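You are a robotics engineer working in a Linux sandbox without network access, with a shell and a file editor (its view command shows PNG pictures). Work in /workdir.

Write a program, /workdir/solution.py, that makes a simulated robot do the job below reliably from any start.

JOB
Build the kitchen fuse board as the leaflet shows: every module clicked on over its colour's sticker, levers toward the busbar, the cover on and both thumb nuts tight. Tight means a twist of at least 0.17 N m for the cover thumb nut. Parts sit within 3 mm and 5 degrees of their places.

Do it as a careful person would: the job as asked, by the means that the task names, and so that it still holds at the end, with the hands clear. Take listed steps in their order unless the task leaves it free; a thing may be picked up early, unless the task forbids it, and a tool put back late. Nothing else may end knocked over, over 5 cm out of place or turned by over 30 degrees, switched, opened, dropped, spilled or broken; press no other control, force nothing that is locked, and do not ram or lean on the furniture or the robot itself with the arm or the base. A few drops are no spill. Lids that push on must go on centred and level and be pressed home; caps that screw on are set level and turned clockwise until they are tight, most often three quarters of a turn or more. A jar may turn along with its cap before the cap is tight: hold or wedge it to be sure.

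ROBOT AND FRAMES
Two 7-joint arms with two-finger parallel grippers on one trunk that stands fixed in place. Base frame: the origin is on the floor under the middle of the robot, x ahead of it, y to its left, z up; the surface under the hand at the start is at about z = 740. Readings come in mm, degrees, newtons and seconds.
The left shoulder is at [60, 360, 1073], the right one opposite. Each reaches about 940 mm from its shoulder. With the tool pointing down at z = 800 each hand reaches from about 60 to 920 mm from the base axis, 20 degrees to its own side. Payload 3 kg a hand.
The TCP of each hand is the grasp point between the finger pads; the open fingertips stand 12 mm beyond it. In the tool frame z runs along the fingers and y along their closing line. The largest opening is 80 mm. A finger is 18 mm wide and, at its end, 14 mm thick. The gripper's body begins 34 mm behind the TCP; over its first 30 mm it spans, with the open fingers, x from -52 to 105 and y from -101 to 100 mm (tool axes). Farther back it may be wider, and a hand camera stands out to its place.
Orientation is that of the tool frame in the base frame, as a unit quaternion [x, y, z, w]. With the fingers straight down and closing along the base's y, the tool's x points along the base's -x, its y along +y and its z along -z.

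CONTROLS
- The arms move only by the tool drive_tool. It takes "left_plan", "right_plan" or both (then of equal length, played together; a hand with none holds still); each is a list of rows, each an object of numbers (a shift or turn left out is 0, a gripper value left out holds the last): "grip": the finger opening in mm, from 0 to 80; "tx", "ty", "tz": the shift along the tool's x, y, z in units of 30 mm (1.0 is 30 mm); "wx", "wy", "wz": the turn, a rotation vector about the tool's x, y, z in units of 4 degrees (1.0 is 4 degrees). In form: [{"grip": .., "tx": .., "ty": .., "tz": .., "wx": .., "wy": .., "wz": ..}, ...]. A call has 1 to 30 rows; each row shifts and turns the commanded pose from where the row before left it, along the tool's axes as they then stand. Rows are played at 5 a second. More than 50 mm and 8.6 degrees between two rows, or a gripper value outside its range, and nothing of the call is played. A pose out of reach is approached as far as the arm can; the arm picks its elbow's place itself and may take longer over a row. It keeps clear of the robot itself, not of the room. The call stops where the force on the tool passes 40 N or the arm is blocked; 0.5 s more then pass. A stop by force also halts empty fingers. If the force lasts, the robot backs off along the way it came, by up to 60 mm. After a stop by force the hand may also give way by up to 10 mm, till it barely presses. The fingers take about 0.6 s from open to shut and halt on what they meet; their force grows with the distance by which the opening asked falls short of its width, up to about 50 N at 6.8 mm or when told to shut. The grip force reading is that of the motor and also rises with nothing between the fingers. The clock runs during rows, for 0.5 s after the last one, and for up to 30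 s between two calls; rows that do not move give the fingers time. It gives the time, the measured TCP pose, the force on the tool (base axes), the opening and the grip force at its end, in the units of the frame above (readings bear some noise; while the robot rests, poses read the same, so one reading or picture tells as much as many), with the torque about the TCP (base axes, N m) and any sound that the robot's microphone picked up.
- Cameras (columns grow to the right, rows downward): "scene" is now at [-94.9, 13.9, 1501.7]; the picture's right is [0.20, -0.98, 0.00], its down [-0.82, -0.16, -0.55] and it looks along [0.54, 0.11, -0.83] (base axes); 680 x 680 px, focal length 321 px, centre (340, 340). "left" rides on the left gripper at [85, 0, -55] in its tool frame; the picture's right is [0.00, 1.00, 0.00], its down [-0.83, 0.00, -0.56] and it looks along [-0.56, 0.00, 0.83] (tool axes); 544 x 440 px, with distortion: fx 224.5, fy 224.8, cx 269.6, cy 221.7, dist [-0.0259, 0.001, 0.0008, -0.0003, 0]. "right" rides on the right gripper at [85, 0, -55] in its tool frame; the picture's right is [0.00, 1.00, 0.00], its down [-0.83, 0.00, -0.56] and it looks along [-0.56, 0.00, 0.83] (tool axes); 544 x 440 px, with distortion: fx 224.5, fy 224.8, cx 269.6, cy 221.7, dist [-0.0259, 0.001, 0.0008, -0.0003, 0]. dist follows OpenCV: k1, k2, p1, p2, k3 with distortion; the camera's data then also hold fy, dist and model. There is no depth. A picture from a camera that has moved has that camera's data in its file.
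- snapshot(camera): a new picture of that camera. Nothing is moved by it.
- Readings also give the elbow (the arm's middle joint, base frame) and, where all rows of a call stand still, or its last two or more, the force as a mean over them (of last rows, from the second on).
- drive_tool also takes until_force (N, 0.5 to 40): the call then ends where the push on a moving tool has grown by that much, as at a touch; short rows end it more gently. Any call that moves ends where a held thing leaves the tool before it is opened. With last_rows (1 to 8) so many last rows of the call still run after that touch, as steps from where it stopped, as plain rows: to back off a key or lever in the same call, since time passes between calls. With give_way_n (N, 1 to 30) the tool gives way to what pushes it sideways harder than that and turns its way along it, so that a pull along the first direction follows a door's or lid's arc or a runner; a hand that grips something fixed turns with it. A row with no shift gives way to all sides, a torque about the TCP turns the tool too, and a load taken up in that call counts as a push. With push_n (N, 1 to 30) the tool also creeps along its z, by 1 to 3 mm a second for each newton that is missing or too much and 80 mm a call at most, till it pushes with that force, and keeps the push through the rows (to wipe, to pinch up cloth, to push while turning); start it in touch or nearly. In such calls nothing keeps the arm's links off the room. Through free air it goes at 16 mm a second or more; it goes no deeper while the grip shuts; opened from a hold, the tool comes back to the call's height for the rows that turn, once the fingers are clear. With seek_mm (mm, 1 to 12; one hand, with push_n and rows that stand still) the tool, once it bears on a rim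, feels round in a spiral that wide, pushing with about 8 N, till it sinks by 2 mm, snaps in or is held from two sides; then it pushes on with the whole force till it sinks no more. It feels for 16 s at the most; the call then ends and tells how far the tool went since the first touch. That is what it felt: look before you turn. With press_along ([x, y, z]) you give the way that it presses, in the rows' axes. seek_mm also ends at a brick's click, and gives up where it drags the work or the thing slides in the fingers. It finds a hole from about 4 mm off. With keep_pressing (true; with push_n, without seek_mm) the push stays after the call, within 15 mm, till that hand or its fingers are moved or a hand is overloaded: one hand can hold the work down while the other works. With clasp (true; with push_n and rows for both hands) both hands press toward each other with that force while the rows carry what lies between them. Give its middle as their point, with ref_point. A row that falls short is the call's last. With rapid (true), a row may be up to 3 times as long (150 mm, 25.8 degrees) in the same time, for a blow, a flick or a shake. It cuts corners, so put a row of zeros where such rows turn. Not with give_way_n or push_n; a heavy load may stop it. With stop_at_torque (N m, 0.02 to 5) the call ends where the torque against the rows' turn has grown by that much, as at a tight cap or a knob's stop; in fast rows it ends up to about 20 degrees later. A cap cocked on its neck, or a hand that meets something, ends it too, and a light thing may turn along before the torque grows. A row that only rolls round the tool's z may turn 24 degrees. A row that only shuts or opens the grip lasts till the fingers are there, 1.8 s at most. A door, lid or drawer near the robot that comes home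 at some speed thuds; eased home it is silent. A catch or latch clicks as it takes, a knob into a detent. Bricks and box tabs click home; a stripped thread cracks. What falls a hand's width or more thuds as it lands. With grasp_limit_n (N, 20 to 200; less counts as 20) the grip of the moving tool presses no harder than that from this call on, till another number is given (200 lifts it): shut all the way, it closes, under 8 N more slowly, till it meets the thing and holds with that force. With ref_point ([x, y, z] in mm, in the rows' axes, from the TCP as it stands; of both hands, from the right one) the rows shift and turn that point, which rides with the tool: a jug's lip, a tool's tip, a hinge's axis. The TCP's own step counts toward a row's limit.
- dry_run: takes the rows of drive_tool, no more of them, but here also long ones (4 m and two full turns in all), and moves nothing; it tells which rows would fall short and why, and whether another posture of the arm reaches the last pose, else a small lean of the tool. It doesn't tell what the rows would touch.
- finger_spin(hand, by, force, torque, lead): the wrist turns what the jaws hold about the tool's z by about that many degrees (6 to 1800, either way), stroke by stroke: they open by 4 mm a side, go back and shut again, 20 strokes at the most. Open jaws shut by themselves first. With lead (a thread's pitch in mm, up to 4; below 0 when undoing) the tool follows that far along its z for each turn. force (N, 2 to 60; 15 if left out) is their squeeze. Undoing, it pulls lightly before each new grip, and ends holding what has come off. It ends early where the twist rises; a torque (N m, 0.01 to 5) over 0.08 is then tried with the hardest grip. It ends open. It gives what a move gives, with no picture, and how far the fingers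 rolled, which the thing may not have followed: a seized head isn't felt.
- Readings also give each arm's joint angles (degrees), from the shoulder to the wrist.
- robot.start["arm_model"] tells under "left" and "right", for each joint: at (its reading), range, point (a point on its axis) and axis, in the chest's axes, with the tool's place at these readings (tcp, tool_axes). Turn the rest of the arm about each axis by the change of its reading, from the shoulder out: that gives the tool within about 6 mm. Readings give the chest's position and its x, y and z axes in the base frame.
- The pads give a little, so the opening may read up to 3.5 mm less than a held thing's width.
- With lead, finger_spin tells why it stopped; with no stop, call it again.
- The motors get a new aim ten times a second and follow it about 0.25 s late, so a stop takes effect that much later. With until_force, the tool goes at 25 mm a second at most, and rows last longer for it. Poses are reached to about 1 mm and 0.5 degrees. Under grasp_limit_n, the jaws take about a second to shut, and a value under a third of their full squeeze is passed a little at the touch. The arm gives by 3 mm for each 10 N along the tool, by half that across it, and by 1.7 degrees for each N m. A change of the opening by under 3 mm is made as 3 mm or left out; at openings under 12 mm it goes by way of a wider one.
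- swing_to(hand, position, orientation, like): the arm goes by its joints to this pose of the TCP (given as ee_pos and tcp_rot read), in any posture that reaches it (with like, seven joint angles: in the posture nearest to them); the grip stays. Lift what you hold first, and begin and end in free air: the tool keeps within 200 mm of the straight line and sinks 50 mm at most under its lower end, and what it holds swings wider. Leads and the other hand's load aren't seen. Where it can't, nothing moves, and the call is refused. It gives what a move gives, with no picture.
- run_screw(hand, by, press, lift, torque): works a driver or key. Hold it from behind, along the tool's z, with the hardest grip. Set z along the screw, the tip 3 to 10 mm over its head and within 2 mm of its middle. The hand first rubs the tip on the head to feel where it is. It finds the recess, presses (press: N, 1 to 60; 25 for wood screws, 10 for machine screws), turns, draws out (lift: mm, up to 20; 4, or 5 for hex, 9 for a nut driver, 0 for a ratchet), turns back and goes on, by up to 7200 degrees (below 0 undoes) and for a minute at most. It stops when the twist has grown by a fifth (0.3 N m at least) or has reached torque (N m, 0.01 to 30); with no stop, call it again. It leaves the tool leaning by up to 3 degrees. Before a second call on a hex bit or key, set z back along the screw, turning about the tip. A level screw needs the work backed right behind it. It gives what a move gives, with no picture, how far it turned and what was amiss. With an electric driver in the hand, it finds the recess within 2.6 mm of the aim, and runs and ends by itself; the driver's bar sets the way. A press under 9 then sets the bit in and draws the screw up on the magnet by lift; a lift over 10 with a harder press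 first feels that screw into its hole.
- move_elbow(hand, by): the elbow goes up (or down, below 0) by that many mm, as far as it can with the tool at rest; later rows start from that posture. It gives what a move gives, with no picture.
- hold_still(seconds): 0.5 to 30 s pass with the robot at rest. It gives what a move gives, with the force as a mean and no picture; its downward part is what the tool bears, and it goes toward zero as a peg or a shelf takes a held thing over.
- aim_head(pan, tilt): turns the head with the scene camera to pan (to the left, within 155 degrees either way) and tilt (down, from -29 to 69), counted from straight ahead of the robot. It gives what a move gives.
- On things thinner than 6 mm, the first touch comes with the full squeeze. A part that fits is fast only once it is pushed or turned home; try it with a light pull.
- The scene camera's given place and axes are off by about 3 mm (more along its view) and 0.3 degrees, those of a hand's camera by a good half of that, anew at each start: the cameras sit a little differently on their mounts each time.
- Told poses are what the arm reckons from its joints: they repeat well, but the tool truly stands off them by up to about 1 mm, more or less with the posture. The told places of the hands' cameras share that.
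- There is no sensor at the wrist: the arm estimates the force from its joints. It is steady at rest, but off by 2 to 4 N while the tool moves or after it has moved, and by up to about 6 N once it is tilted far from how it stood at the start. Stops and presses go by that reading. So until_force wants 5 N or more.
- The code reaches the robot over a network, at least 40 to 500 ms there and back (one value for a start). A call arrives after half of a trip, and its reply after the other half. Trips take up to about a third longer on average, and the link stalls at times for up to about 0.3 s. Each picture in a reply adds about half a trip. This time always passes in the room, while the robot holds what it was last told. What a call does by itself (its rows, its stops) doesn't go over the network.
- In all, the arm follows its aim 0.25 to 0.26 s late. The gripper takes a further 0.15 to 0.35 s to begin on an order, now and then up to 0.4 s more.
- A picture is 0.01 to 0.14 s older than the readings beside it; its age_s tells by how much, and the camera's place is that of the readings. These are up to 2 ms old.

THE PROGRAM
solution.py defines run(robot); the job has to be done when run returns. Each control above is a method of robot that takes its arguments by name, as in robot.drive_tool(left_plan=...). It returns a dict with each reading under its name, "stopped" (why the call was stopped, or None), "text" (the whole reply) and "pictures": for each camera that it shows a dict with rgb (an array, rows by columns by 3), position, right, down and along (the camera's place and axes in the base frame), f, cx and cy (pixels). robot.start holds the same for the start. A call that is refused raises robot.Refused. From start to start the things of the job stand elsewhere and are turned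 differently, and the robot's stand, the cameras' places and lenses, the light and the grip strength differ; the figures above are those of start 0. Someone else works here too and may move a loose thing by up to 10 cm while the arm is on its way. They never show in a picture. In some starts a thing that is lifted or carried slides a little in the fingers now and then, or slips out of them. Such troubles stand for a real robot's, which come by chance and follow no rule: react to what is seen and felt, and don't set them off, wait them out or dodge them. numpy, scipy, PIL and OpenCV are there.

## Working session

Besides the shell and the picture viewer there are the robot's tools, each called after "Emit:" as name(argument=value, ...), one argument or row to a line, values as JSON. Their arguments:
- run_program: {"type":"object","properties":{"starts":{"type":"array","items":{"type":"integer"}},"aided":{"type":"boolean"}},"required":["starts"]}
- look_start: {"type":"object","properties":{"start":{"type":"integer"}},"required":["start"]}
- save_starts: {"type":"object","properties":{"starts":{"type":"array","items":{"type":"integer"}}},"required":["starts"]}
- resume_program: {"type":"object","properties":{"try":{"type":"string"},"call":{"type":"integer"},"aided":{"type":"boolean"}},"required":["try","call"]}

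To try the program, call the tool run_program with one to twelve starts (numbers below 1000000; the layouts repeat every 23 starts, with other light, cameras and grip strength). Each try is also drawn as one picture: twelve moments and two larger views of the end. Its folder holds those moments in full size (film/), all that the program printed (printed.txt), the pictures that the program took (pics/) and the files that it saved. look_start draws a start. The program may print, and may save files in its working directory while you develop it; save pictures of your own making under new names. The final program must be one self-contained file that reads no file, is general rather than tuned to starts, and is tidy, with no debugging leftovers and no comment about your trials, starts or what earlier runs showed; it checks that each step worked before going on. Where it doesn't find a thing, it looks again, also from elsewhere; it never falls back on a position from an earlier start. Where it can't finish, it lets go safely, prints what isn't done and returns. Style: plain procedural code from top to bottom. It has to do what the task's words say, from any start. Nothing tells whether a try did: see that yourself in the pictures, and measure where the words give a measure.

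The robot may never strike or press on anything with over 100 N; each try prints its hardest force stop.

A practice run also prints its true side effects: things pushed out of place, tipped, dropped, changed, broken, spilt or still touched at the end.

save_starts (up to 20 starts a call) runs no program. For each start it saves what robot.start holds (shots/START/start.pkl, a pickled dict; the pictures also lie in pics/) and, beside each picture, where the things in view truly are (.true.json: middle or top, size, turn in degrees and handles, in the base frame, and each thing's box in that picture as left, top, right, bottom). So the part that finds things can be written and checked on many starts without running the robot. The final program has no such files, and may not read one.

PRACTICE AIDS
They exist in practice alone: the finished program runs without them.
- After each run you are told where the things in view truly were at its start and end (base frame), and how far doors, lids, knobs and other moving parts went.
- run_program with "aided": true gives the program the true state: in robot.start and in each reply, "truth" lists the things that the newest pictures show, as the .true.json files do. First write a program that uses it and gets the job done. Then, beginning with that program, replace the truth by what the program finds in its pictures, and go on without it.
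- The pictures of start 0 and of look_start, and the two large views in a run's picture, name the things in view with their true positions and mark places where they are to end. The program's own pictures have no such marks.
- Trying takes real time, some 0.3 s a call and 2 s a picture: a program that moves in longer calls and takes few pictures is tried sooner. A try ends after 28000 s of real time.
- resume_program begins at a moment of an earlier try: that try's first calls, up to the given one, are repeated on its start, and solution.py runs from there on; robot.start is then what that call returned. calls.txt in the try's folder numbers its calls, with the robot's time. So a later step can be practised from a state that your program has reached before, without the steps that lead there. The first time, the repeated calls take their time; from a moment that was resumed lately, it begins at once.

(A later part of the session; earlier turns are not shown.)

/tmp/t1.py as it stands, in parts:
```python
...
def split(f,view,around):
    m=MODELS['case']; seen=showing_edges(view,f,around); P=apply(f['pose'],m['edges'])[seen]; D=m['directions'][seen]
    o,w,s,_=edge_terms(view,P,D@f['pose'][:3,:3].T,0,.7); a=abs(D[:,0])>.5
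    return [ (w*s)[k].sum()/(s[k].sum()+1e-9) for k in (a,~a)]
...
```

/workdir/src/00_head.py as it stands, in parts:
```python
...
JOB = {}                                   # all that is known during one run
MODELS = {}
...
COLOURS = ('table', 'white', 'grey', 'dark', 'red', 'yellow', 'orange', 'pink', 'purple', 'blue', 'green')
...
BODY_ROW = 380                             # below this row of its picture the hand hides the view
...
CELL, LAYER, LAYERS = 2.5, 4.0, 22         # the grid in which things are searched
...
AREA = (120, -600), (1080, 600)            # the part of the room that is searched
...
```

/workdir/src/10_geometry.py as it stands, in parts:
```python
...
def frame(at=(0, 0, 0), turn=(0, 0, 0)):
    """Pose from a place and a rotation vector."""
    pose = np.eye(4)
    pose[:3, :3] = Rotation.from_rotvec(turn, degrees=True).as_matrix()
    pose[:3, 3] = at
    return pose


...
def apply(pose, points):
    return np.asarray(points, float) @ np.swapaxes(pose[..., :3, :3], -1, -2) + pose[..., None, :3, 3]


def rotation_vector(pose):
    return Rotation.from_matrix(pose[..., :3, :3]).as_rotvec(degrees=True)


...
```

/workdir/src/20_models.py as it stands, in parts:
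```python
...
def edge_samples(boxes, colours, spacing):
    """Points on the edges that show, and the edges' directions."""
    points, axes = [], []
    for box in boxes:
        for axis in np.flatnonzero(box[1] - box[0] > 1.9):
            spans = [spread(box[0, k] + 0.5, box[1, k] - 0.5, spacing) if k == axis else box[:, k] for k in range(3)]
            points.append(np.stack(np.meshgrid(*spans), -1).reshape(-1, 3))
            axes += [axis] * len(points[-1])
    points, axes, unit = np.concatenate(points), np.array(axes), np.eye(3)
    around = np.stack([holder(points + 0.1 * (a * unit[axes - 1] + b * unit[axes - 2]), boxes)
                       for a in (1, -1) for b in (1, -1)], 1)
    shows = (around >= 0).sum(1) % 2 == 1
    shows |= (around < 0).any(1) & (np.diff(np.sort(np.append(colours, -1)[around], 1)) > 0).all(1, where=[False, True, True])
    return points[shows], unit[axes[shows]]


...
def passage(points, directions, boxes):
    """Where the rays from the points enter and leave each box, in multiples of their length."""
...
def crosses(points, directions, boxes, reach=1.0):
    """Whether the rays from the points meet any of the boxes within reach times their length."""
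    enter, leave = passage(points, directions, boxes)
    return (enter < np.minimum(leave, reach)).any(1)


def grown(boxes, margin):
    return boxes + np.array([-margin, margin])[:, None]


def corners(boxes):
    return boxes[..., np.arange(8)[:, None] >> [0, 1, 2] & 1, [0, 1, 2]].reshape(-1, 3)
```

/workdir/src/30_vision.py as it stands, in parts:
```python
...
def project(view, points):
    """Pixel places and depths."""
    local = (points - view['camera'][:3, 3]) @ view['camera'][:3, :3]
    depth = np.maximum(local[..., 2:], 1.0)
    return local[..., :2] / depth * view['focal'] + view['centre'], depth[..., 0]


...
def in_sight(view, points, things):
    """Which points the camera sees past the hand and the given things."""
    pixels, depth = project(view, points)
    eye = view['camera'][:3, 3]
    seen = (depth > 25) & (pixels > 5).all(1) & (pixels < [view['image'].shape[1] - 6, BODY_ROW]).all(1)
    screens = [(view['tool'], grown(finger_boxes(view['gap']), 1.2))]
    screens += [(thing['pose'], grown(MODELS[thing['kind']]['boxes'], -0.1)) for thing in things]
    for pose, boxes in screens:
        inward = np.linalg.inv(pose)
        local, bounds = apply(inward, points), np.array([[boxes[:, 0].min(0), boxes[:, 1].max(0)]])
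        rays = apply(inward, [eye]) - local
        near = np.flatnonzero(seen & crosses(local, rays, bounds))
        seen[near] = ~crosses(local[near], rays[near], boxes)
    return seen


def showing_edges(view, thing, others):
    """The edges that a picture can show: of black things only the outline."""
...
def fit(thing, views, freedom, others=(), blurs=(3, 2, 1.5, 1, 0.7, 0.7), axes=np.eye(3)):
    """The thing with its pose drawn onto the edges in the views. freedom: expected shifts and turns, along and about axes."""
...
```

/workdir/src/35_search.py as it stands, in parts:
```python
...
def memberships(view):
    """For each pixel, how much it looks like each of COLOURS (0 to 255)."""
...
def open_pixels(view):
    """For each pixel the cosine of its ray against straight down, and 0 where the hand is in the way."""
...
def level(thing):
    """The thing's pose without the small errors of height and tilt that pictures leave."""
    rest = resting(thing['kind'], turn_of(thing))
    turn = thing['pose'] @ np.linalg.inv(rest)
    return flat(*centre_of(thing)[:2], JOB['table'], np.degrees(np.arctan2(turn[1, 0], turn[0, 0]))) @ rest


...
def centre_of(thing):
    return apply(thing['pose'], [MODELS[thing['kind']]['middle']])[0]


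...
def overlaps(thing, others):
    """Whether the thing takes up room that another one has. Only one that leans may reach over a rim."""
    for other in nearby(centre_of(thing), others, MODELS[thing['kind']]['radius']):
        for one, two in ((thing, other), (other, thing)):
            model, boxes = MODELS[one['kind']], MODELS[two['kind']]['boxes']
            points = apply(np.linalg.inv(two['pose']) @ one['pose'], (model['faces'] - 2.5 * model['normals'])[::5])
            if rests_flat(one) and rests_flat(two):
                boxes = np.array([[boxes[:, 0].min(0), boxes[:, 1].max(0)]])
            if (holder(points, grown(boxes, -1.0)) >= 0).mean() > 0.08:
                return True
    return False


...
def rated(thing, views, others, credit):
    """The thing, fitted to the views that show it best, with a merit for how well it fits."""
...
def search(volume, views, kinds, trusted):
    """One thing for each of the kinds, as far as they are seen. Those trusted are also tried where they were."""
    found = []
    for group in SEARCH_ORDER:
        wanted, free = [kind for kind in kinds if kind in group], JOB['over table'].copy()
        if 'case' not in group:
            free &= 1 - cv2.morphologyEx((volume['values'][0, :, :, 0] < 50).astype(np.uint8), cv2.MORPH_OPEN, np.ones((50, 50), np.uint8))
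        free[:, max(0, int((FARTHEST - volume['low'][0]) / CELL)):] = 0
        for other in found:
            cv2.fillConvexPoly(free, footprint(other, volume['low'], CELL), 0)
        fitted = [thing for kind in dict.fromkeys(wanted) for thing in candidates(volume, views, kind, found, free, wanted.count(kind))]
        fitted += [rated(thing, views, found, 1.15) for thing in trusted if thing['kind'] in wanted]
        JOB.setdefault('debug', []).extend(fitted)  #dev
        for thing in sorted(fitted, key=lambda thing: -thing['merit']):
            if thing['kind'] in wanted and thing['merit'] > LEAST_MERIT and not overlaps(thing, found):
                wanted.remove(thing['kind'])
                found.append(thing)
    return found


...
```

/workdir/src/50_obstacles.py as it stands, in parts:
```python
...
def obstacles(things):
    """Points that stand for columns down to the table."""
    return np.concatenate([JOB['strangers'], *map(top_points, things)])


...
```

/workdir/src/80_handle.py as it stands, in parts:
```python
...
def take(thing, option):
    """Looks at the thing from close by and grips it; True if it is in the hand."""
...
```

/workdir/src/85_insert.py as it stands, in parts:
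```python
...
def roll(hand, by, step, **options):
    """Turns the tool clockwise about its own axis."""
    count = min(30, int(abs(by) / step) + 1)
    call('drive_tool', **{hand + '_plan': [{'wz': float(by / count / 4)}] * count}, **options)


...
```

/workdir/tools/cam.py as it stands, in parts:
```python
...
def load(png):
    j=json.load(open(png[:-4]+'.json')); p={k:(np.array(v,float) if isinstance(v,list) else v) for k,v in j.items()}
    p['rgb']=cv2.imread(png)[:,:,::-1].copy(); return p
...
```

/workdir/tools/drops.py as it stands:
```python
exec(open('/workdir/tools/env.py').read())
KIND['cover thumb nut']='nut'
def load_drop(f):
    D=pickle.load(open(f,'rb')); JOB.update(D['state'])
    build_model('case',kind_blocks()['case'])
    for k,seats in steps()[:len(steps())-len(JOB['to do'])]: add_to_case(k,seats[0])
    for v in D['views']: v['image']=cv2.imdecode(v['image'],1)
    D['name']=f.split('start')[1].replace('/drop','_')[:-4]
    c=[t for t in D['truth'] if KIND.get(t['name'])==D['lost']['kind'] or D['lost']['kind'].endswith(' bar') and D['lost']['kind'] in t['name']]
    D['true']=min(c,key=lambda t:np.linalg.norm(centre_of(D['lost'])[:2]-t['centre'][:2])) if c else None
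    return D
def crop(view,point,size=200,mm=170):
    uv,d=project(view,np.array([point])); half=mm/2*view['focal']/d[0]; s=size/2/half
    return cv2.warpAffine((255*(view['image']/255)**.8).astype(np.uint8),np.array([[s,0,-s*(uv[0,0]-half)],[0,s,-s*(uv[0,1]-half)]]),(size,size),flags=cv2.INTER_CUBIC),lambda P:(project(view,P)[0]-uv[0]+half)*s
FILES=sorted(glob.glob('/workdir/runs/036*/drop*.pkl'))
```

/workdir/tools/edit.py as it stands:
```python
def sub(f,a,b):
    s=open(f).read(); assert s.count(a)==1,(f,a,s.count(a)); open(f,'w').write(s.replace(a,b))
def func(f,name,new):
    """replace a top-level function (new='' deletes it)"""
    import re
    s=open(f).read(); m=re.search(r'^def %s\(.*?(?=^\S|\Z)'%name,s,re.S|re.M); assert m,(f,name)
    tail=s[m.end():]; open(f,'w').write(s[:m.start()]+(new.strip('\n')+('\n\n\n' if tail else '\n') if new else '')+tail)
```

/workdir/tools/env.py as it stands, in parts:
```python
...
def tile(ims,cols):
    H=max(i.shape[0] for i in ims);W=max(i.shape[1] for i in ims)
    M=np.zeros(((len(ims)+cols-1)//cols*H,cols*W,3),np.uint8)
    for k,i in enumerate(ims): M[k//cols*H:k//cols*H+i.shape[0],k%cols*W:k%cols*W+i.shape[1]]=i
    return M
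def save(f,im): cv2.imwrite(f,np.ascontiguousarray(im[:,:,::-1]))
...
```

View /workdir/view/a.png

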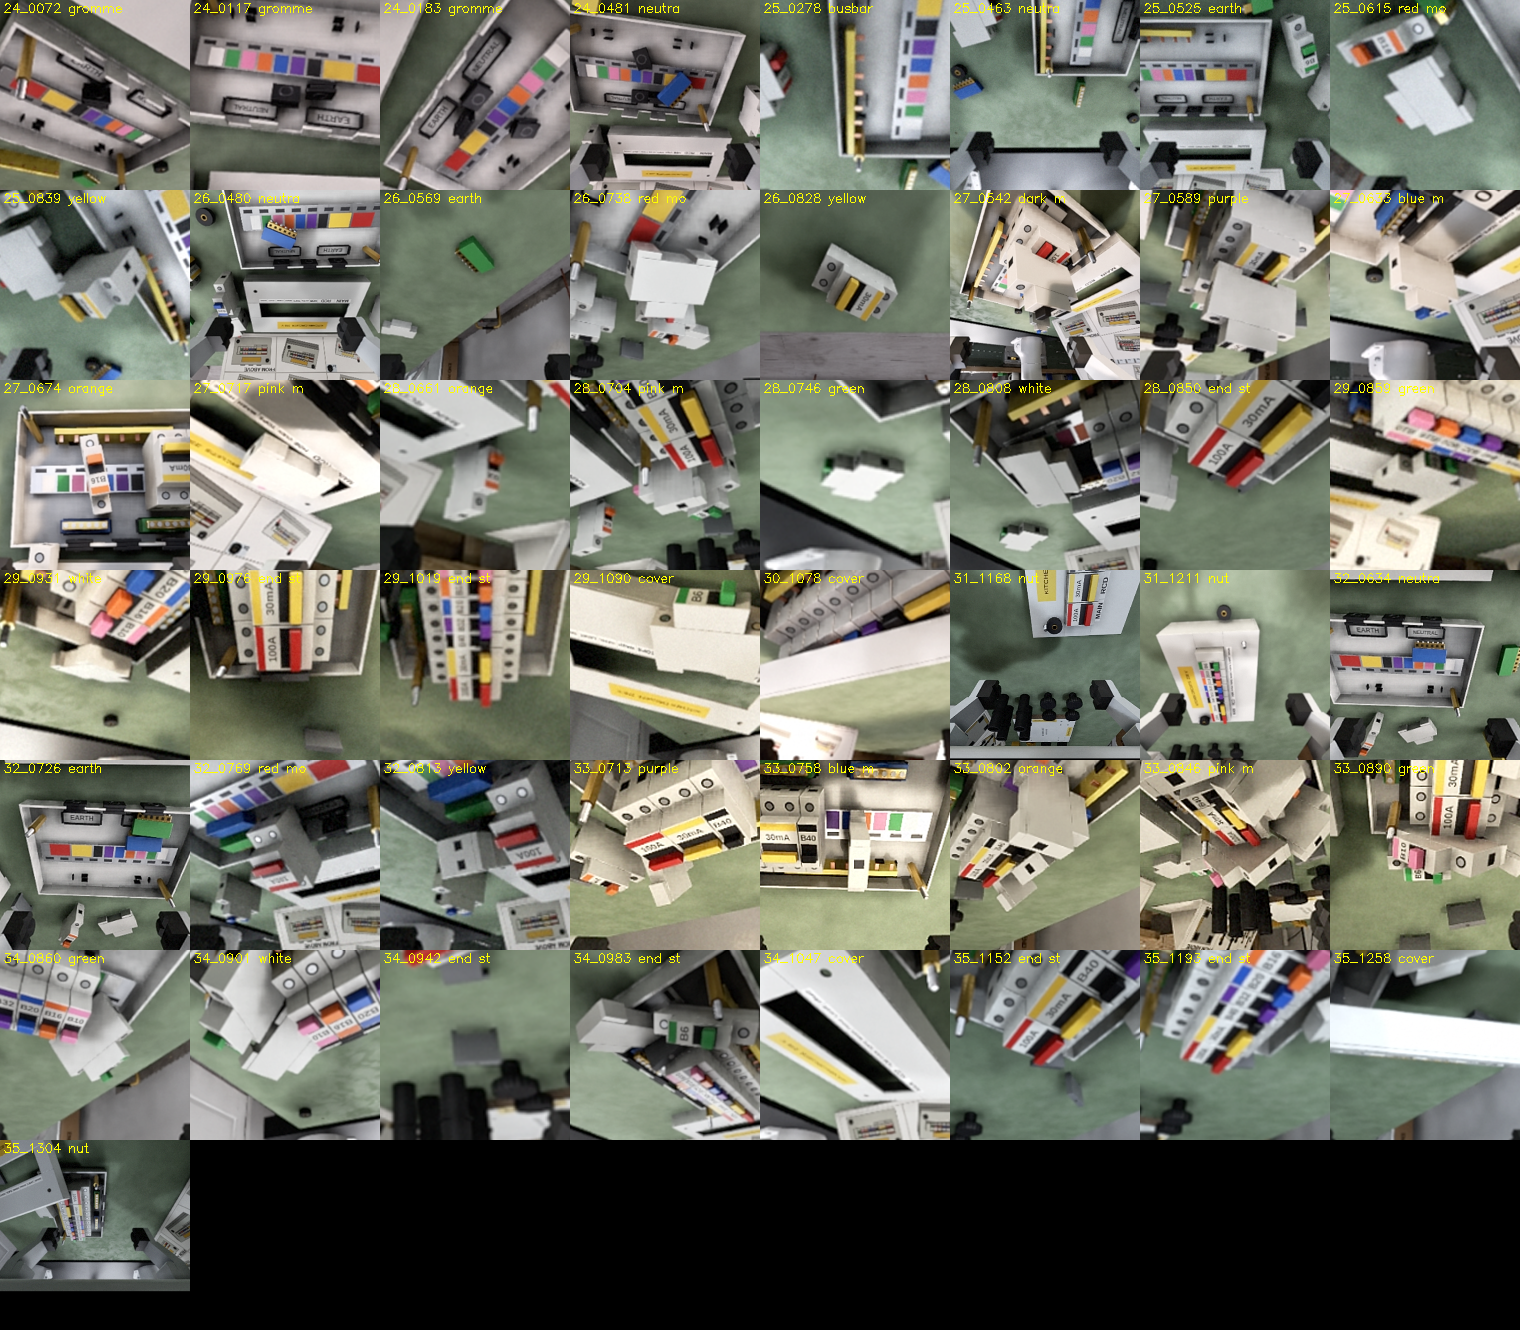

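```bash
cd /workdir && export OMP_NUM_THREADS=1; cat > src/37_fallen.py <<'E'

# ---------------------------------------------------------------- finding a thing that has fallen, however it lies

def foreseen(view, things):
    """The depth and the colour that each pixel of the halved picture has if only those things are there."""
    rows, columns = np.indices((BODY_ROW // 2, view['image'].shape[1] // 2)).reshape(2, -1) * 2 + 0.5
    rays = np.c_[(np.c_[columns, rows] - view['centre']) / view['focal'], 0 * rows + 1] @ view['camera'][:3, :3].T
    eye = view['camera'][:3, 3]
    depths, paints = (JOB['table'] - eye[2]) / np.minimum(rays[:, 2], -0.01), np.zeros(len(rays), int)
    for thing in things:
        model, start, ways = MODELS[thing['kind']], apply(np.linalg.inv(thing['pose']), [eye]), rays @ thing['pose'][:3, :3]
        near = np.flatnonzero(crosses(start, ways, bounds(model['boxes']), np.inf))
        enter, leave = passage(start, ways[near], model['boxes'])
        enter[enter >= leave] = np.inf
        nearer = enter.min(1) < depths[near]
        depths[near[nearer]], paints[near[nearer]] = enter.min(1)[nearer], model['colours'][enter.argmin(1)][nearer]
    return depths.reshape(BODY_ROW // 2, -1) * (open_pixels(view)[:BODY_ROW:2, ::2] > 0), paints.reshape(BODY_ROW // 2, -1)


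def clues(view, things):
    """What speaks for one more thing in the halved picture: for each colour how much better it fits, and edges in four directions."""
    depths, paints = foreseen(view, things)
    likeness = cv2.resize(memberships(view)[:BODY_ROW], depths.shape[::-1], interpolation=cv2.INTER_LINEAR) / np.float32(255)
    likeness[..., 1] = likeness[..., 1:3].max(2)
    explained = (cv2.dilate(np.uint8(paints[..., None] == np.arange(len(COLOURS))), np.ones((2, 2), np.uint8)) * likeness).max(2)
    smooth = cv2.GaussianBlur(255 * (view['image'][:BODY_ROW] / np.float32(255)) ** 0.75, (0, 0), 0.8)
    across, down = (cv2.Sobel(smooth, -1, *order) / 8 for order in ((1, 0), (0, 1)))
    slopes = np.dstack([np.linalg.norm(down * np.cos(turn) - across * np.sin(turn), axis=2) for turn in np.arange(4) * np.pi / 4])
    edges = cv2.resize((slopes / (slopes + 10)).astype(np.float32), depths.shape[::-1], interpolation=cv2.INTER_AREA)
    gains = likeness - np.maximum(explained, P['floor'])[..., None] - P['busy'] * edges.max(2, keepdims=True)
    edges = P['edge'] * (edges - np.roll(edges, 2, 2) * P['cross'] - P['e0'])
    return np.pad(depths, 1), np.pad(np.dstack([gains, edges]), ((1, 1), (1, 1), (0, 0))).astype(np.float32)


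def probes(kind, count):
    """So many points on a thing's faces and on its edges, with their weights as seen from each of the eight corners of space."""
    model, random = MODELS[kind], np.random.default_rng(0)
    shares = np.bincount(model['paints'])[model['paints']] ** -0.5
    faces = random.choice(len(shares), count, p=shares / shares.sum())
    edges = random.permutation(len(model['edges']))[:count]
    points = np.concatenate([model['faces'][faces], model['edges'][edges]])
    shown = [~crosses(points, way, grown(model['boxes'], -0.1), np.inf) for way in corners(np.array([[-1, -1.1, -1.2], [1, 1.1, 1.2]]))]
    return points - model['middle'], model['paints'][faces], model['directions'][edges], np.array(shown) / np.float32(count)


def support(turns, places, probe, views, maps, heights):
    """How much the clues speak for a thing with each of those turns and middles."""
    offsets, paints, directions, weights = probe
    points = np.float32(offsets @ np.swapaxes(turns, 1, 2) + places[:, None])
    ways, total = np.float32(directions @ np.swapaxes(turns, 1, 2)), 0
    for view, (depths, values) in zip(views, maps):
        eye, axes = np.float32(view['camera'][:3, 3]), np.float32(view['camera'][:3, :3])
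        local, along = (points - eye) @ axes, ways @ axes
        depth = np.maximum(local[..., 2], 1)
        x, y = local[..., 0] / depth, local[..., 1] / depth
        slant = np.arctan2(along[..., 1] - y[:, len(paints):] * along[..., 2], along[..., 0] - x[:, len(paints):] * along[..., 2])
        layers = np.c_[np.tile(paints, (len(turns), 1)), len(COLOURS) + np.int32(slant * 4 / np.pi + 4.5) % 4]
        column, row = (np.clip((z * view['focal'] + middle) / 2 + 1.25, 0, size - 1).astype(np.int32)
                       for z, middle, size in zip((x, y), view['centre'], depths.shape[::-1]))
        pixels, corner = row * depths.shape[1] + column, (((eye - places)[:, None] @ turns)[:, 0] > 0) @ (1, 2, 4)
        total += (values.take(pixels * values.shape[2] + layers) * (depth < depths.take(pixels) + 2) * weights[corner]).sum(1)
    cells = np.clip((points[..., 1::-1] - AREA[0][::-1]) / CELL, 0, np.array(heights.shape) - 1).astype(np.int32)
    sunk = np.clip(heights[cells[..., 0], cells[..., 1]] - points[..., 2] - 2, 0, 8)
    return total / len(views) - P['sunk'] * sunk.mean(1)


def height_map(points):
    heights = np.full(JOB['over table'].shape, JOB['table'], np.float32)
    cells = np.clip((points[:, 1::-1] - AREA[0][::-1]) / CELL, 0, np.array(heights.shape) - 1).astype(int)
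    np.maximum.at(heights, tuple(cells.T), points[:, 2])
    return cv2.morphologyEx(heights, cv2.MORPH_CLOSE, np.ones((3, 3), np.uint8))


def fallen(kind, near, views, others):
    """The likeliest pose of a thing of that kind which has come to rest near that place, on or against anything."""
    model, random = MODELS[kind], np.random.default_rng(JOB['surveys'])
    maps, heights = [clues(view, others) for view in views], height_map(obstacles(others))
    coarse = [(depths, cv2.GaussianBlur(values, (0, 0), P['blur'])) for depths, values in maps]
    places = np.append(near[:2], JOB['table']) + random.uniform((-200, -200, 4), (200, 200, 125), (200000, 3))
    palette = [(depths, values[..., np.unique(model['paints'])].max(2, keepdims=True).repeat(15, 2)) for depths, values in coarse]
    core = np.r_[np.eye(3), -np.eye(3)] * 0.15 * model['radius'], np.zeros(6, int), np.zeros((0, 3)), np.ones((8, 6)) / 6
    places = places[np.argsort(-support(np.tile(np.eye(3), (len(places), 1, 1)), places, core, views, palette, heights))[:P['seeds']]]
    places = np.repeat(places, P['n'] // P['seeds'], 0)
    turns, spread = Rotation.random(len(places), random_state=random).as_matrix(), 1.0
    scores = support(turns, places, probes(kind, 30), views, coarse, heights)
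    for count in P['counts']:
        best = np.argsort(-scores)[:count]
        steps = random.normal(size=(count, P['tries'] // count, 6)) * spread * random.uniform(0.2, 1.3, (count, P['tries'] // count, 1))
        steps[:, 0] = 0
        turns = Rotation.from_rotvec(P['rot'] * steps[..., 3:].reshape(-1, 3), degrees=True).as_matrix() @ np.repeat(turns[best], steps.shape[1], 0)
        places = (places[best, None] + P['shift'] * steps[..., :3]).reshape(-1, 3)
        scores = support(turns, places, probes(kind, 40 if count > 150 else 100), views, coarse if count > 150 else maps, heights)
        best = scores.reshape(count, -1).argmax(1) + steps.shape[1] * np.arange(count)
        turns, places, scores, spread = turns[best], places[best], scores[best], spread * P['cool']
    things = []
    for k in np.argsort(-scores):
        pose = frame(places[k], rotation_vector(turns[k])) @ frame(-model['middle'])
        things.append({'kind': kind, 'pose': pose, 'match': scores[k]})
    return things

P = dict(floor=0.25, busy=0.5, edge=2.0, cross=0.5, e0=0.1, sunk=0.3, blur=1.5, seeds=1000, n=30000, tries=8000, rot=14, shift=6, cool=0.86,
         counts=(800, 600, 400, 300, 200, 160, 100, 80, 60, 40, 30, 20))
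E
python - <<'E'
exec(open('/workdir/tools/edit.py').read())
sub('/workdir/src/20_models.py','''def corners(boxes):''','''def bounds(boxes):
    return np.array([[boxes[:, 0].min(0), boxes[:, 1].max(0)]])


def corners(boxes):''')
sub('/workdir/src/30_vision.py','''        local, bounds = apply(inward, points), np.array([[boxes[:, 0].min(0), boxes[:, 1].max(0)]])
''','''        local = apply(inward, points)
''')
sub('/workdir/src/30_vision.py','crosses(local, rays, bounds))','crosses(local, rays, bounds(boxes)))')
sub('/workdir/src/35_search.py','boxes = np.array([[boxes[:, 0].min(0), boxes[:, 1].max(0)]])','boxes = bounds(boxes)')
E
cat > tools/tfall.py <<'E'
# tfall.py OUT names... : search for fallen things; keeps the results in view/fall.pkl as known things for later drops of that run
exec(open('/workdir/tools/drops.py').read())
KNOWN=pickle.load(open('/workdir/view/fall.pkl','rb')) if os.path.exists('/workdir/view/fall.pkl') else {}
def earlier(D): return [dict(t,number=100+i) for i,(n,t) in enumerate(KNOWN.items()) if n[:2]==D['name'][:2] and n<D['name'] and t is not None]
def show(D,th,others,n=2,size=190):
    ims=[]; c=centre_of(th); Pn=apply(th['pose'],MODELS[th['kind']]['edges'])
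    V=sorted(D['views'],key=lambda v:-in_sight(v,Pn,others).mean()+np.linalg.norm(project(v,c[None])[0][0]-(270,200))/600)
    for v in V[:n]:
        im,f=crop(v,c,size,max(90,2.6*MODELS[th['kind']]['radius']))
        for q in f(Pn[showing_edges(v,th,others)]): cv2.circle(im,(int(q[0]*16),int(q[1]*16)),9,(255,0,0),-1,cv2.LINE_AA,4)
        cv2.putText(im,D['name']+' '+th['kind'][:6],(3,12),0,.42,(255,255,0),1); ims.append(im)
    return ims
def terr(D,th):
    if not D['true']: return -1
    b=apply(th['pose'],corners(MODELS[th['kind']]['boxes'])); return min(np.linalg.norm(centre_of(th)-t['centre']) for t in D['truth'] if t['name']==D['true']['name'])
E
python - <<'E'
exec(open('/workdir/tools/tfall.py').read())
ims=[]; seen=set()
for f in FILES:
    s=f.split('start')[1][:2]
    if s in seen: continue
    seen.add(s); D=load_drop(f); others=JOB['things']; t0=time.time()
    R=fallen(D['lost']['kind'],centre_of(D['lost']),D['views'],others)
    print(D['name'],D['lost']['kind'],'%.0fs'%(time.time()-t0),[(round(float(r['match']),2),round(terr(D,r))) for r in R[:6]],flush=True)
    ims+=show(D,R[0],others)
save('view/a.png',tile(ims,8))
E
```

```text
24_0072 grommet 7s [(0.37, 4), (0.36, 4), (0.33, 2), (0.3, 149), (0.3, 147), (0.3, 148)]
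25_0278 busbar 8s [(0.48, 2), (0.39, 17), (0.18, 25), (0.15, 33), (0.11, 36), (0.07, 24)]
26_0480 neutral bar 8s [(0.42, -1), (0.42, -1), (0.42, -1), (0.42, -1), (0.42, -1), (0.42, -1)]
27_0542 dark module 8s [(0.51, 1), (0.5, 1), (0.22, 213), (0.22, 221), (0.22, 210), (0.21, 193)]
28_0661 orange module 8s [(0.2, 165), (0.2, 168), (0.19, 134), (0.19, 134), (0.19, 139), (0.19, 154)]
29_0859 green module 8s [(0.16, 134), (0.16, 122), (0.16, 131), (0.16, 116), (0.16, 120), (0.16, 122)]
30_1078 cover 8s [(0.14, 258), (0.14, 258), (0.14, 262), (0.13, 274), (0.13, 251), (0.13, 278)]
31_1168 nut 8s [(0.33, -1), (0.17, -1), (0.17, -1), (0.16, -1), (0.16, -1), (0.16, -1)]
32_0634 neutral bar 8s [(0.38, -1), (0.38, -1), (0.38, -1), (0.38, -1), (0.38, -1), (0.38, -1)]
33_0713 purple module 8s [(0.12, 173), (0.12, 177), (0.12, 183), (0.12, 175), (0.12, 176), (0.12, 176)]
34_0860 green module 8s [(0.21, 150), (0.21, 151), (0.2, 147), (0.2, 147), (0.2, 165), (0.2, 144)]
35_1152 end stop 8s [(0.25, 248), (0.25, 248), (0.25, 248), (0.24, 256), (0.24, 268), (0.24, 246)]
```

View /workdir/view/a.png

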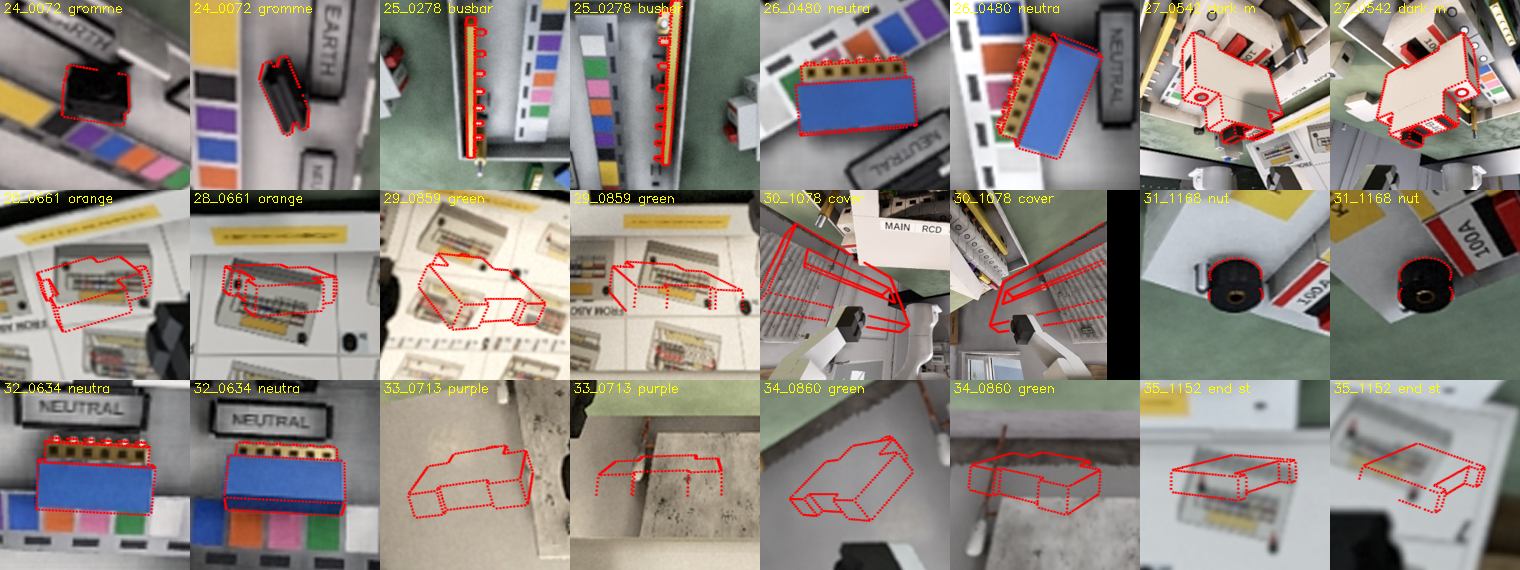

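```bash
cd /workdir && export OMP_NUM_THREADS=1; python - <<'E'
exec(open('/workdir/tools/edit.py').read())
f='/workdir/src/37_fallen.py'
func(f,'foreseen','''
def cells_of(points):
    """Row and column indices into maps of the table."""
    cells = np.clip((points[..., :2] - AREA[0]) / CELL + 0.5, 0, np.array(JOB['over table'].shape[::-1]) - 1).astype(np.int32)
    return cells[..., 1], cells[..., 0]


def foreseen(view, things):
    """The depth and the colour (-1: unknown) that each pixel of the halved picture has if only those things are there."""
    rows, columns = np.indices((BODY_ROW // 2, view['image'].shape[1] // 2)).reshape(2, -1) * 2 + 0.5
    rays = np.c_[(np.c_[columns, rows] - view['centre']) / view['focal'], 0 * rows + 1] @ view['camera'][:3, :3].T
    eye = view['camera'][:3, 3]
    depths = (JOB['table'] - eye[2]) / np.minimum(rays[:, 2], -0.01)
    paints = np.where(cv2.erode(JOB['over table'], np.ones((9, 9), np.uint8), borderValue=0)[cells_of(eye + depths[:, None] * rays)], 0, -1)
    for thing in things:
        model, start, ways = MODELS[thing['kind']], apply(np.linalg.inv(thing['pose']), [eye]), rays @ thing['pose'][:3, :3]
        near = np.flatnonzero(crosses(start, ways, bounds(model['boxes']), np.inf))
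        enter, leave = passage(start, ways[near], model['boxes'])
        enter[enter >= leave] = np.inf
        nearer = enter.min(1) < depths[near]
        depths[near[nearer]], paints[near[nearer]] = enter.min(1)[nearer], model['colours'][enter.argmin(1)][nearer]
    tops = cv2.dilate(height_map(JOB['strangers']), np.ones((5, 5), np.uint8))
    for share in np.linspace(0.3, 0.99, 24):
        points = eye + share * depths[:, None] * rays
        paints[tops[cells_of(points)] > points[:, 2]] = -1
    return depths.reshape(BODY_ROW // 2, -1) * (open_pixels(view)[:BODY_ROW:2, ::2] > 0), paints.reshape(BODY_ROW // 2, -1)
''')
func(f,'height_map','''
def height_map(points):
    heights = np.full(JOB['over table'].shape, JOB['table'], np.float32)
    np.maximum.at(heights, cells_of(points), points[:, 2])
    return cv2.morphologyEx(heights, cv2.MORPH_CLOSE, np.ones((3, 3), np.uint8))
''')
sub(f,'''    cells = np.clip((points[..., 1::-1] - AREA[0][::-1]) / CELL, 0, np.array(heights.shape) - 1).astype(np.int32)
    sunk = np.clip(heights[cells[..., 0], cells[..., 1]] - points''','''    sunk = np.clip(heights[cells_of(points)] - points''')
sub(f,'''    edges = P['edge'] * (edges - np.roll(edges, 2, 2) * P['cross'] - P['e0'])
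    return np.pad(depths, 1), np.pad(np.dstack([gains, edges]), ((1, 1), (1, 1), (0, 0))).astype(np.float32)''','''    values = np.dstack([gains, P['edge'] * (edges - np.roll(edges, 2, 2) * P['cross'] - P['e0'])])
    values[paints < 0] = np.minimum(values[paints < 0], 0)
    return np.pad(depths, 1), np.pad(values, ((1, 1), (1, 1), (0, 0))).astype(np.float32)''')
E
cat > tools/tf1.py <<'E'
exec(open('/workdir/tools/tfall.py').read())
ims=[]
for f in FILES:
    if not any(a in f.replace('/drop','_') for a in sys.argv[2:]): continue
    D=load_drop(f); others=JOB['things']+earlier(D); t0=time.time()
    R=fallen(D['lost']['kind'],centre_of(D['lost']),D['views'],others)
    print(D['name'],D['lost']['kind'],'%.0fs'%(time.time()-t0),[(round(float(r['match']),2),round(terr(D,r))) for r in R[:6]],flush=True)
    ims+=show(D,R[0],others)
save('view/%s.png'%sys.argv[1],tile(ims,8))
E
python tools/tf1.py a 28_0661 29_0859 30_1078 33_0713 34_0860 35_1152 28_0704 28_0808 29_0931 29_0976 33_0758 27_0674
```

```text
27_0674 orange module 8s [(0.4, 126), (0.39, 126), (0.39, 126), (0.39, 126), (0.14, 136), (0.14, 134)]
28_0661 orange module 8s [(0.19, 2), (0.16, 2), (0.15, 2), (0.15, 1), (0.15, 1), (0.15, 3)]
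28_0704 pink module 8s [(0.36, 1), (0.36, 1), (0.36, 2), (0.36, 1), (0.36, 2), (0.34, 2)]
28_0808 white module 8s [(0.33, 204), (0.32, 203), (0.3, 203), (0.29, 202), (0.26, 216), (0.26, 215)]
29_0859 green module 8s [(-0.0, 366), (-0.0, 338), (-0.0, 327), (-0.0, 347), (-0.0, 363), (-0.0, 370)]
29_0931 white module 8s [(0.77, 1), (0.77, 1), (0.77, 1), (0.77, 1), (0.77, 1), (0.77, 1)]
29_0976 end stop 8s [(0.1, 224), (0.08, 218), (0.08, 194), (0.08, 219), (0.08, 218), (0.08, 225)]
30_1078 cover 9s [(0.09, 98), (0.09, 72), (0.08, 61), (0.08, 61), (0.08, 78), (0.08, 71)]
33_0713 purple module 8s [(0.1, 27), (0.1, 28), (0.09, 27), (0.09, 28), (0.07, 22), (0.06, 36)]
33_0758 blue module 8s [(0.35, 2), (0.35, 2), (0.34, 1), (0.34, 2), (0.34, 2), (0.34, 2)]
34_0860 green module 8s [(0.4, 1), (0.24, 10), (0.13, 21), (0.13, 20), (0.12, 20), (0.12, 20)]
35_1152 end stop 8s [(0.06, 225), (0.06, 225), (0.06, 228), (0.05, 222), (0.05, 217), (0.05, 220)]
```

View /workdir/view/a.png

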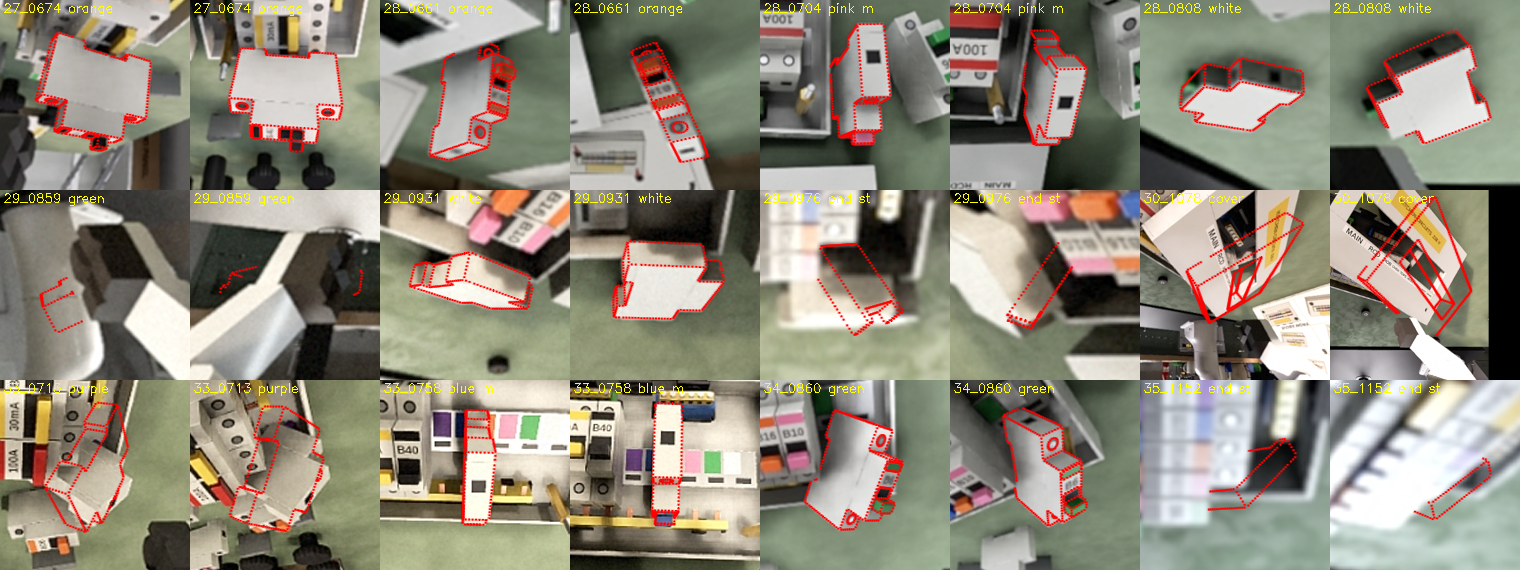

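```bash
cd /workdir && export OMP_NUM_THREADS=1; python - <<'E'
exec(open('/workdir/tools/edit.py').read())
f='/workdir/src/37_fallen.py'
sub(f,'''    palette = [(depths''','''    if 'at' in P: places = P['at'] + random.normal(size=(2000, 3)) * 2  #dev
    palette = [(depths''')
E
cat > tools/tf2.py <<'E'
# ground truth for the drops by seeded search
exec(open('/workdir/tools/tfall.py').read())
P0=dict(P); OUT={}; ims=[]; last=None
for f in FILES:
    if f.split('start')[1][:2] not in sys.argv[2:]: continue
    D=load_drop(f); s=D['name'][:2]
    if s!=last: prev=[]; last=s
    V=D['views']; case=fit(JOB['case'],V,np.array([2,2,.3,.05,.05,1]),[]); JOB['case']['pose']=level(case)
    base=list(JOB['things']); kind=D['lost']['kind']
    known=[t for t in base+prev if t['kind']==kind]
    done=[apply(JOB['case']['pose']@ss[0],[MODELS[k]['middle']])[0] for k,ss in steps()[:20-len(JOB['to do'])] if k==kind]
    for i,t in enumerate(prev):
        c=[u for u in D['truth'] if KIND.get(u['name'])==t['kind']]
        if c:
            u=min(c,key=lambda u:np.linalg.norm(centre_of(t)-u['centre']))
            if np.linalg.norm(centre_of(t)-u['centre'])>4:
                P.clear(); P.update(P0,at=np.array(u['centre']),n=10000,shift=2.5); prev[i]=dict(fallen(t['kind'],P['at'],V,base+prev[:i]+prev[i+1:])[0],number=100+i)
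    c=[u for u in D['truth'] if KIND.get(u['name'])==kind and all(np.linalg.norm(p-u['centre'])>9 for p in [centre_of(t) for t in base+prev if t['kind']==kind]+done)]
    P.clear(); P.update(P0)
    if c: P.update(at=np.array(min(c,key=lambda u:np.linalg.norm(centre_of(D['lost'])[:2]-u['centre'][:2]))['centre']),shift=2.5)
    R=fallen(kind,P.get('at',centre_of(D['lost'])),V,base+prev)
    R=[rated(dict(r,match=1),V,base+prev,1)|{'score':r['match']} for r in R[:1]]; r=R[0]
    print(D['name'],kind,'score %.2f sharp %.2f colour %.2f'%(r['score'],r['sharpness'],r['colour']),'err %.0f'%np.linalg.norm(centre_of(r)-P['at']) if c else '',flush=True)
    OUT[D['name']]={'case':JOB['case']['pose'],'prev':list(prev),'thing':r}
    ims+=show(D,r,base+prev,2,150); prev.append(dict(r,number=100+len(prev)))
pickle.dump(OUT,open('view/gt_%s.pkl'%sys.argv[1],'wb')); save('view/%s.png'%sys.argv[1],tile(ims,10))
E
(python tools/tf2.py a 24 25 26 27 28 > view/a.txt 2>&1 &  python tools/tf2.py b 29 30 31 32 33 34 35 > view/b.txt 2>&1; wait); cat view/a.txt view/b.txt
```

```text
24_0072 grommet score 0.40 sharp 0.45 colour 0.82 err 3
24_0117 grommet score 0.45 sharp 0.51 colour 0.90 err 0
24_0183 grommet score 0.51 sharp 0.51 colour 0.91 err 0
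24_0481 neutral bar score 0.42 sharp 0.50 colour 0.69 
25_0278 busbar score 0.50 sharp 0.54 colour 0.67 err 1
25_0463 neutral bar score 0.30 sharp 0.44 colour 0.60 
25_0525 earth bar score 0.25 sharp 0.36 colour 0.68 
25_0615 red module score 0.45 sharp 0.56 colour 0.86 err 1
25_0839 yellow module score 0.49 sharp 0.47 colour 0.90 err 1
26_0480 neutral bar score 0.42 sharp 0.53 colour 0.62 
26_0569 earth bar score 0.46 sharp 0.49 colour 0.76 
26_0738 red module score 0.51 sharp 0.59 colour 0.92 err 0
26_0828 yellow module score 0.59 sharp 0.62 colour 0.84 err 0
27_0542 dark module score 0.48 sharp 0.52 colour 0.91 err 1
27_0589 purple module score 0.27 sharp 0.56 colour 0.85 err 0
27_0633 blue module score 0.44 sharp 0.54 colour 0.85 err 0
27_0674 orange module score 0.49 sharp 0.60 colour 0.85 err 0
27_0717 pink module score 0.34 sharp 0.44 colour 0.96 err 1
28_0661 orange module score 0.15 sharp 0.46 colour 0.60 err 1
28_0704 pink module score 0.37 sharp 0.51 colour 0.85 err 1
28_0746 green module score 0.27 sharp 0.59 colour 0.67 err 1
28_0808 white module score 0.54 sharp 0.66 colour 0.97 err 1
28_0850 end stop score 0.50 sharp 0.48 colour 0.81 err 1
29_0859 green module score 0.27 sharp 0.49 colour 0.83 err 1
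29_0931 white module score 0.77 sharp 0.62 colour 0.96 err 1
29_0976 end stop score 0.13 sharp 0.40 colour 0.56 err 1
29_1019 end stop score 0.37 sharp 0.49 colour 0.96 
29_1090 cover score 0.48 sharp 0.51 colour 0.90 err 0
30_1078 cover score 0.54 sharp 0.51 colour 0.90 err 1
31_1168 nut score 0.55 sharp 0.69 colour 0.57 
31_1211 nut score 0.44 sharp 0.45 colour 0.60 
32_0634 neutral bar score 0.38 sharp 0.45 colour 0.59 
32_0726 earth bar score 0.36 sharp 0.50 colour 0.68 
32_0769 red module score 0.56 sharp 0.59 colour 0.89 err 0
32_0813 yellow module score 0.30 sharp 0.53 colour 0.90 err 0
33_0713 purple module score 0.26 sharp 0.50 colour 0.86 err 2
33_0758 blue module score 0.36 sharp 0.54 colour 0.65 err 1
33_0802 orange module score 0.35 sharp 0.61 colour 0.82 err 1
33_0846 pink module score 0.39 sharp 0.55 colour 0.77 err 2
33_0890 green module score 0.37 sharp 0.61 colour 0.76 err 2
34_0860 green module score 0.42 sharp 0.55 colour 0.92 err 1
34_0901 white module score 0.49 sharp 0.59 colour 0.98 err 1
34_0942 end stop score 0.48 sharp 0.43 colour 0.89 
34_0983 end stop score 0.07 sharp 0.14 colour 0.65 err 23
34_1047 cover score 0.68 sharp 0.56 colour 0.87 err 1
35_1152 end stop score 0.20 sharp 0.38 colour 0.58 err 0
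35_1193 end stop score 0.37 sharp 0.42 colour 0.77 
35_1258 cover score 0.56 sharp 0.42 colour 0.88 err 0
35_1304 nut score 0.25 sharp 0.32 colour 0.69 
```

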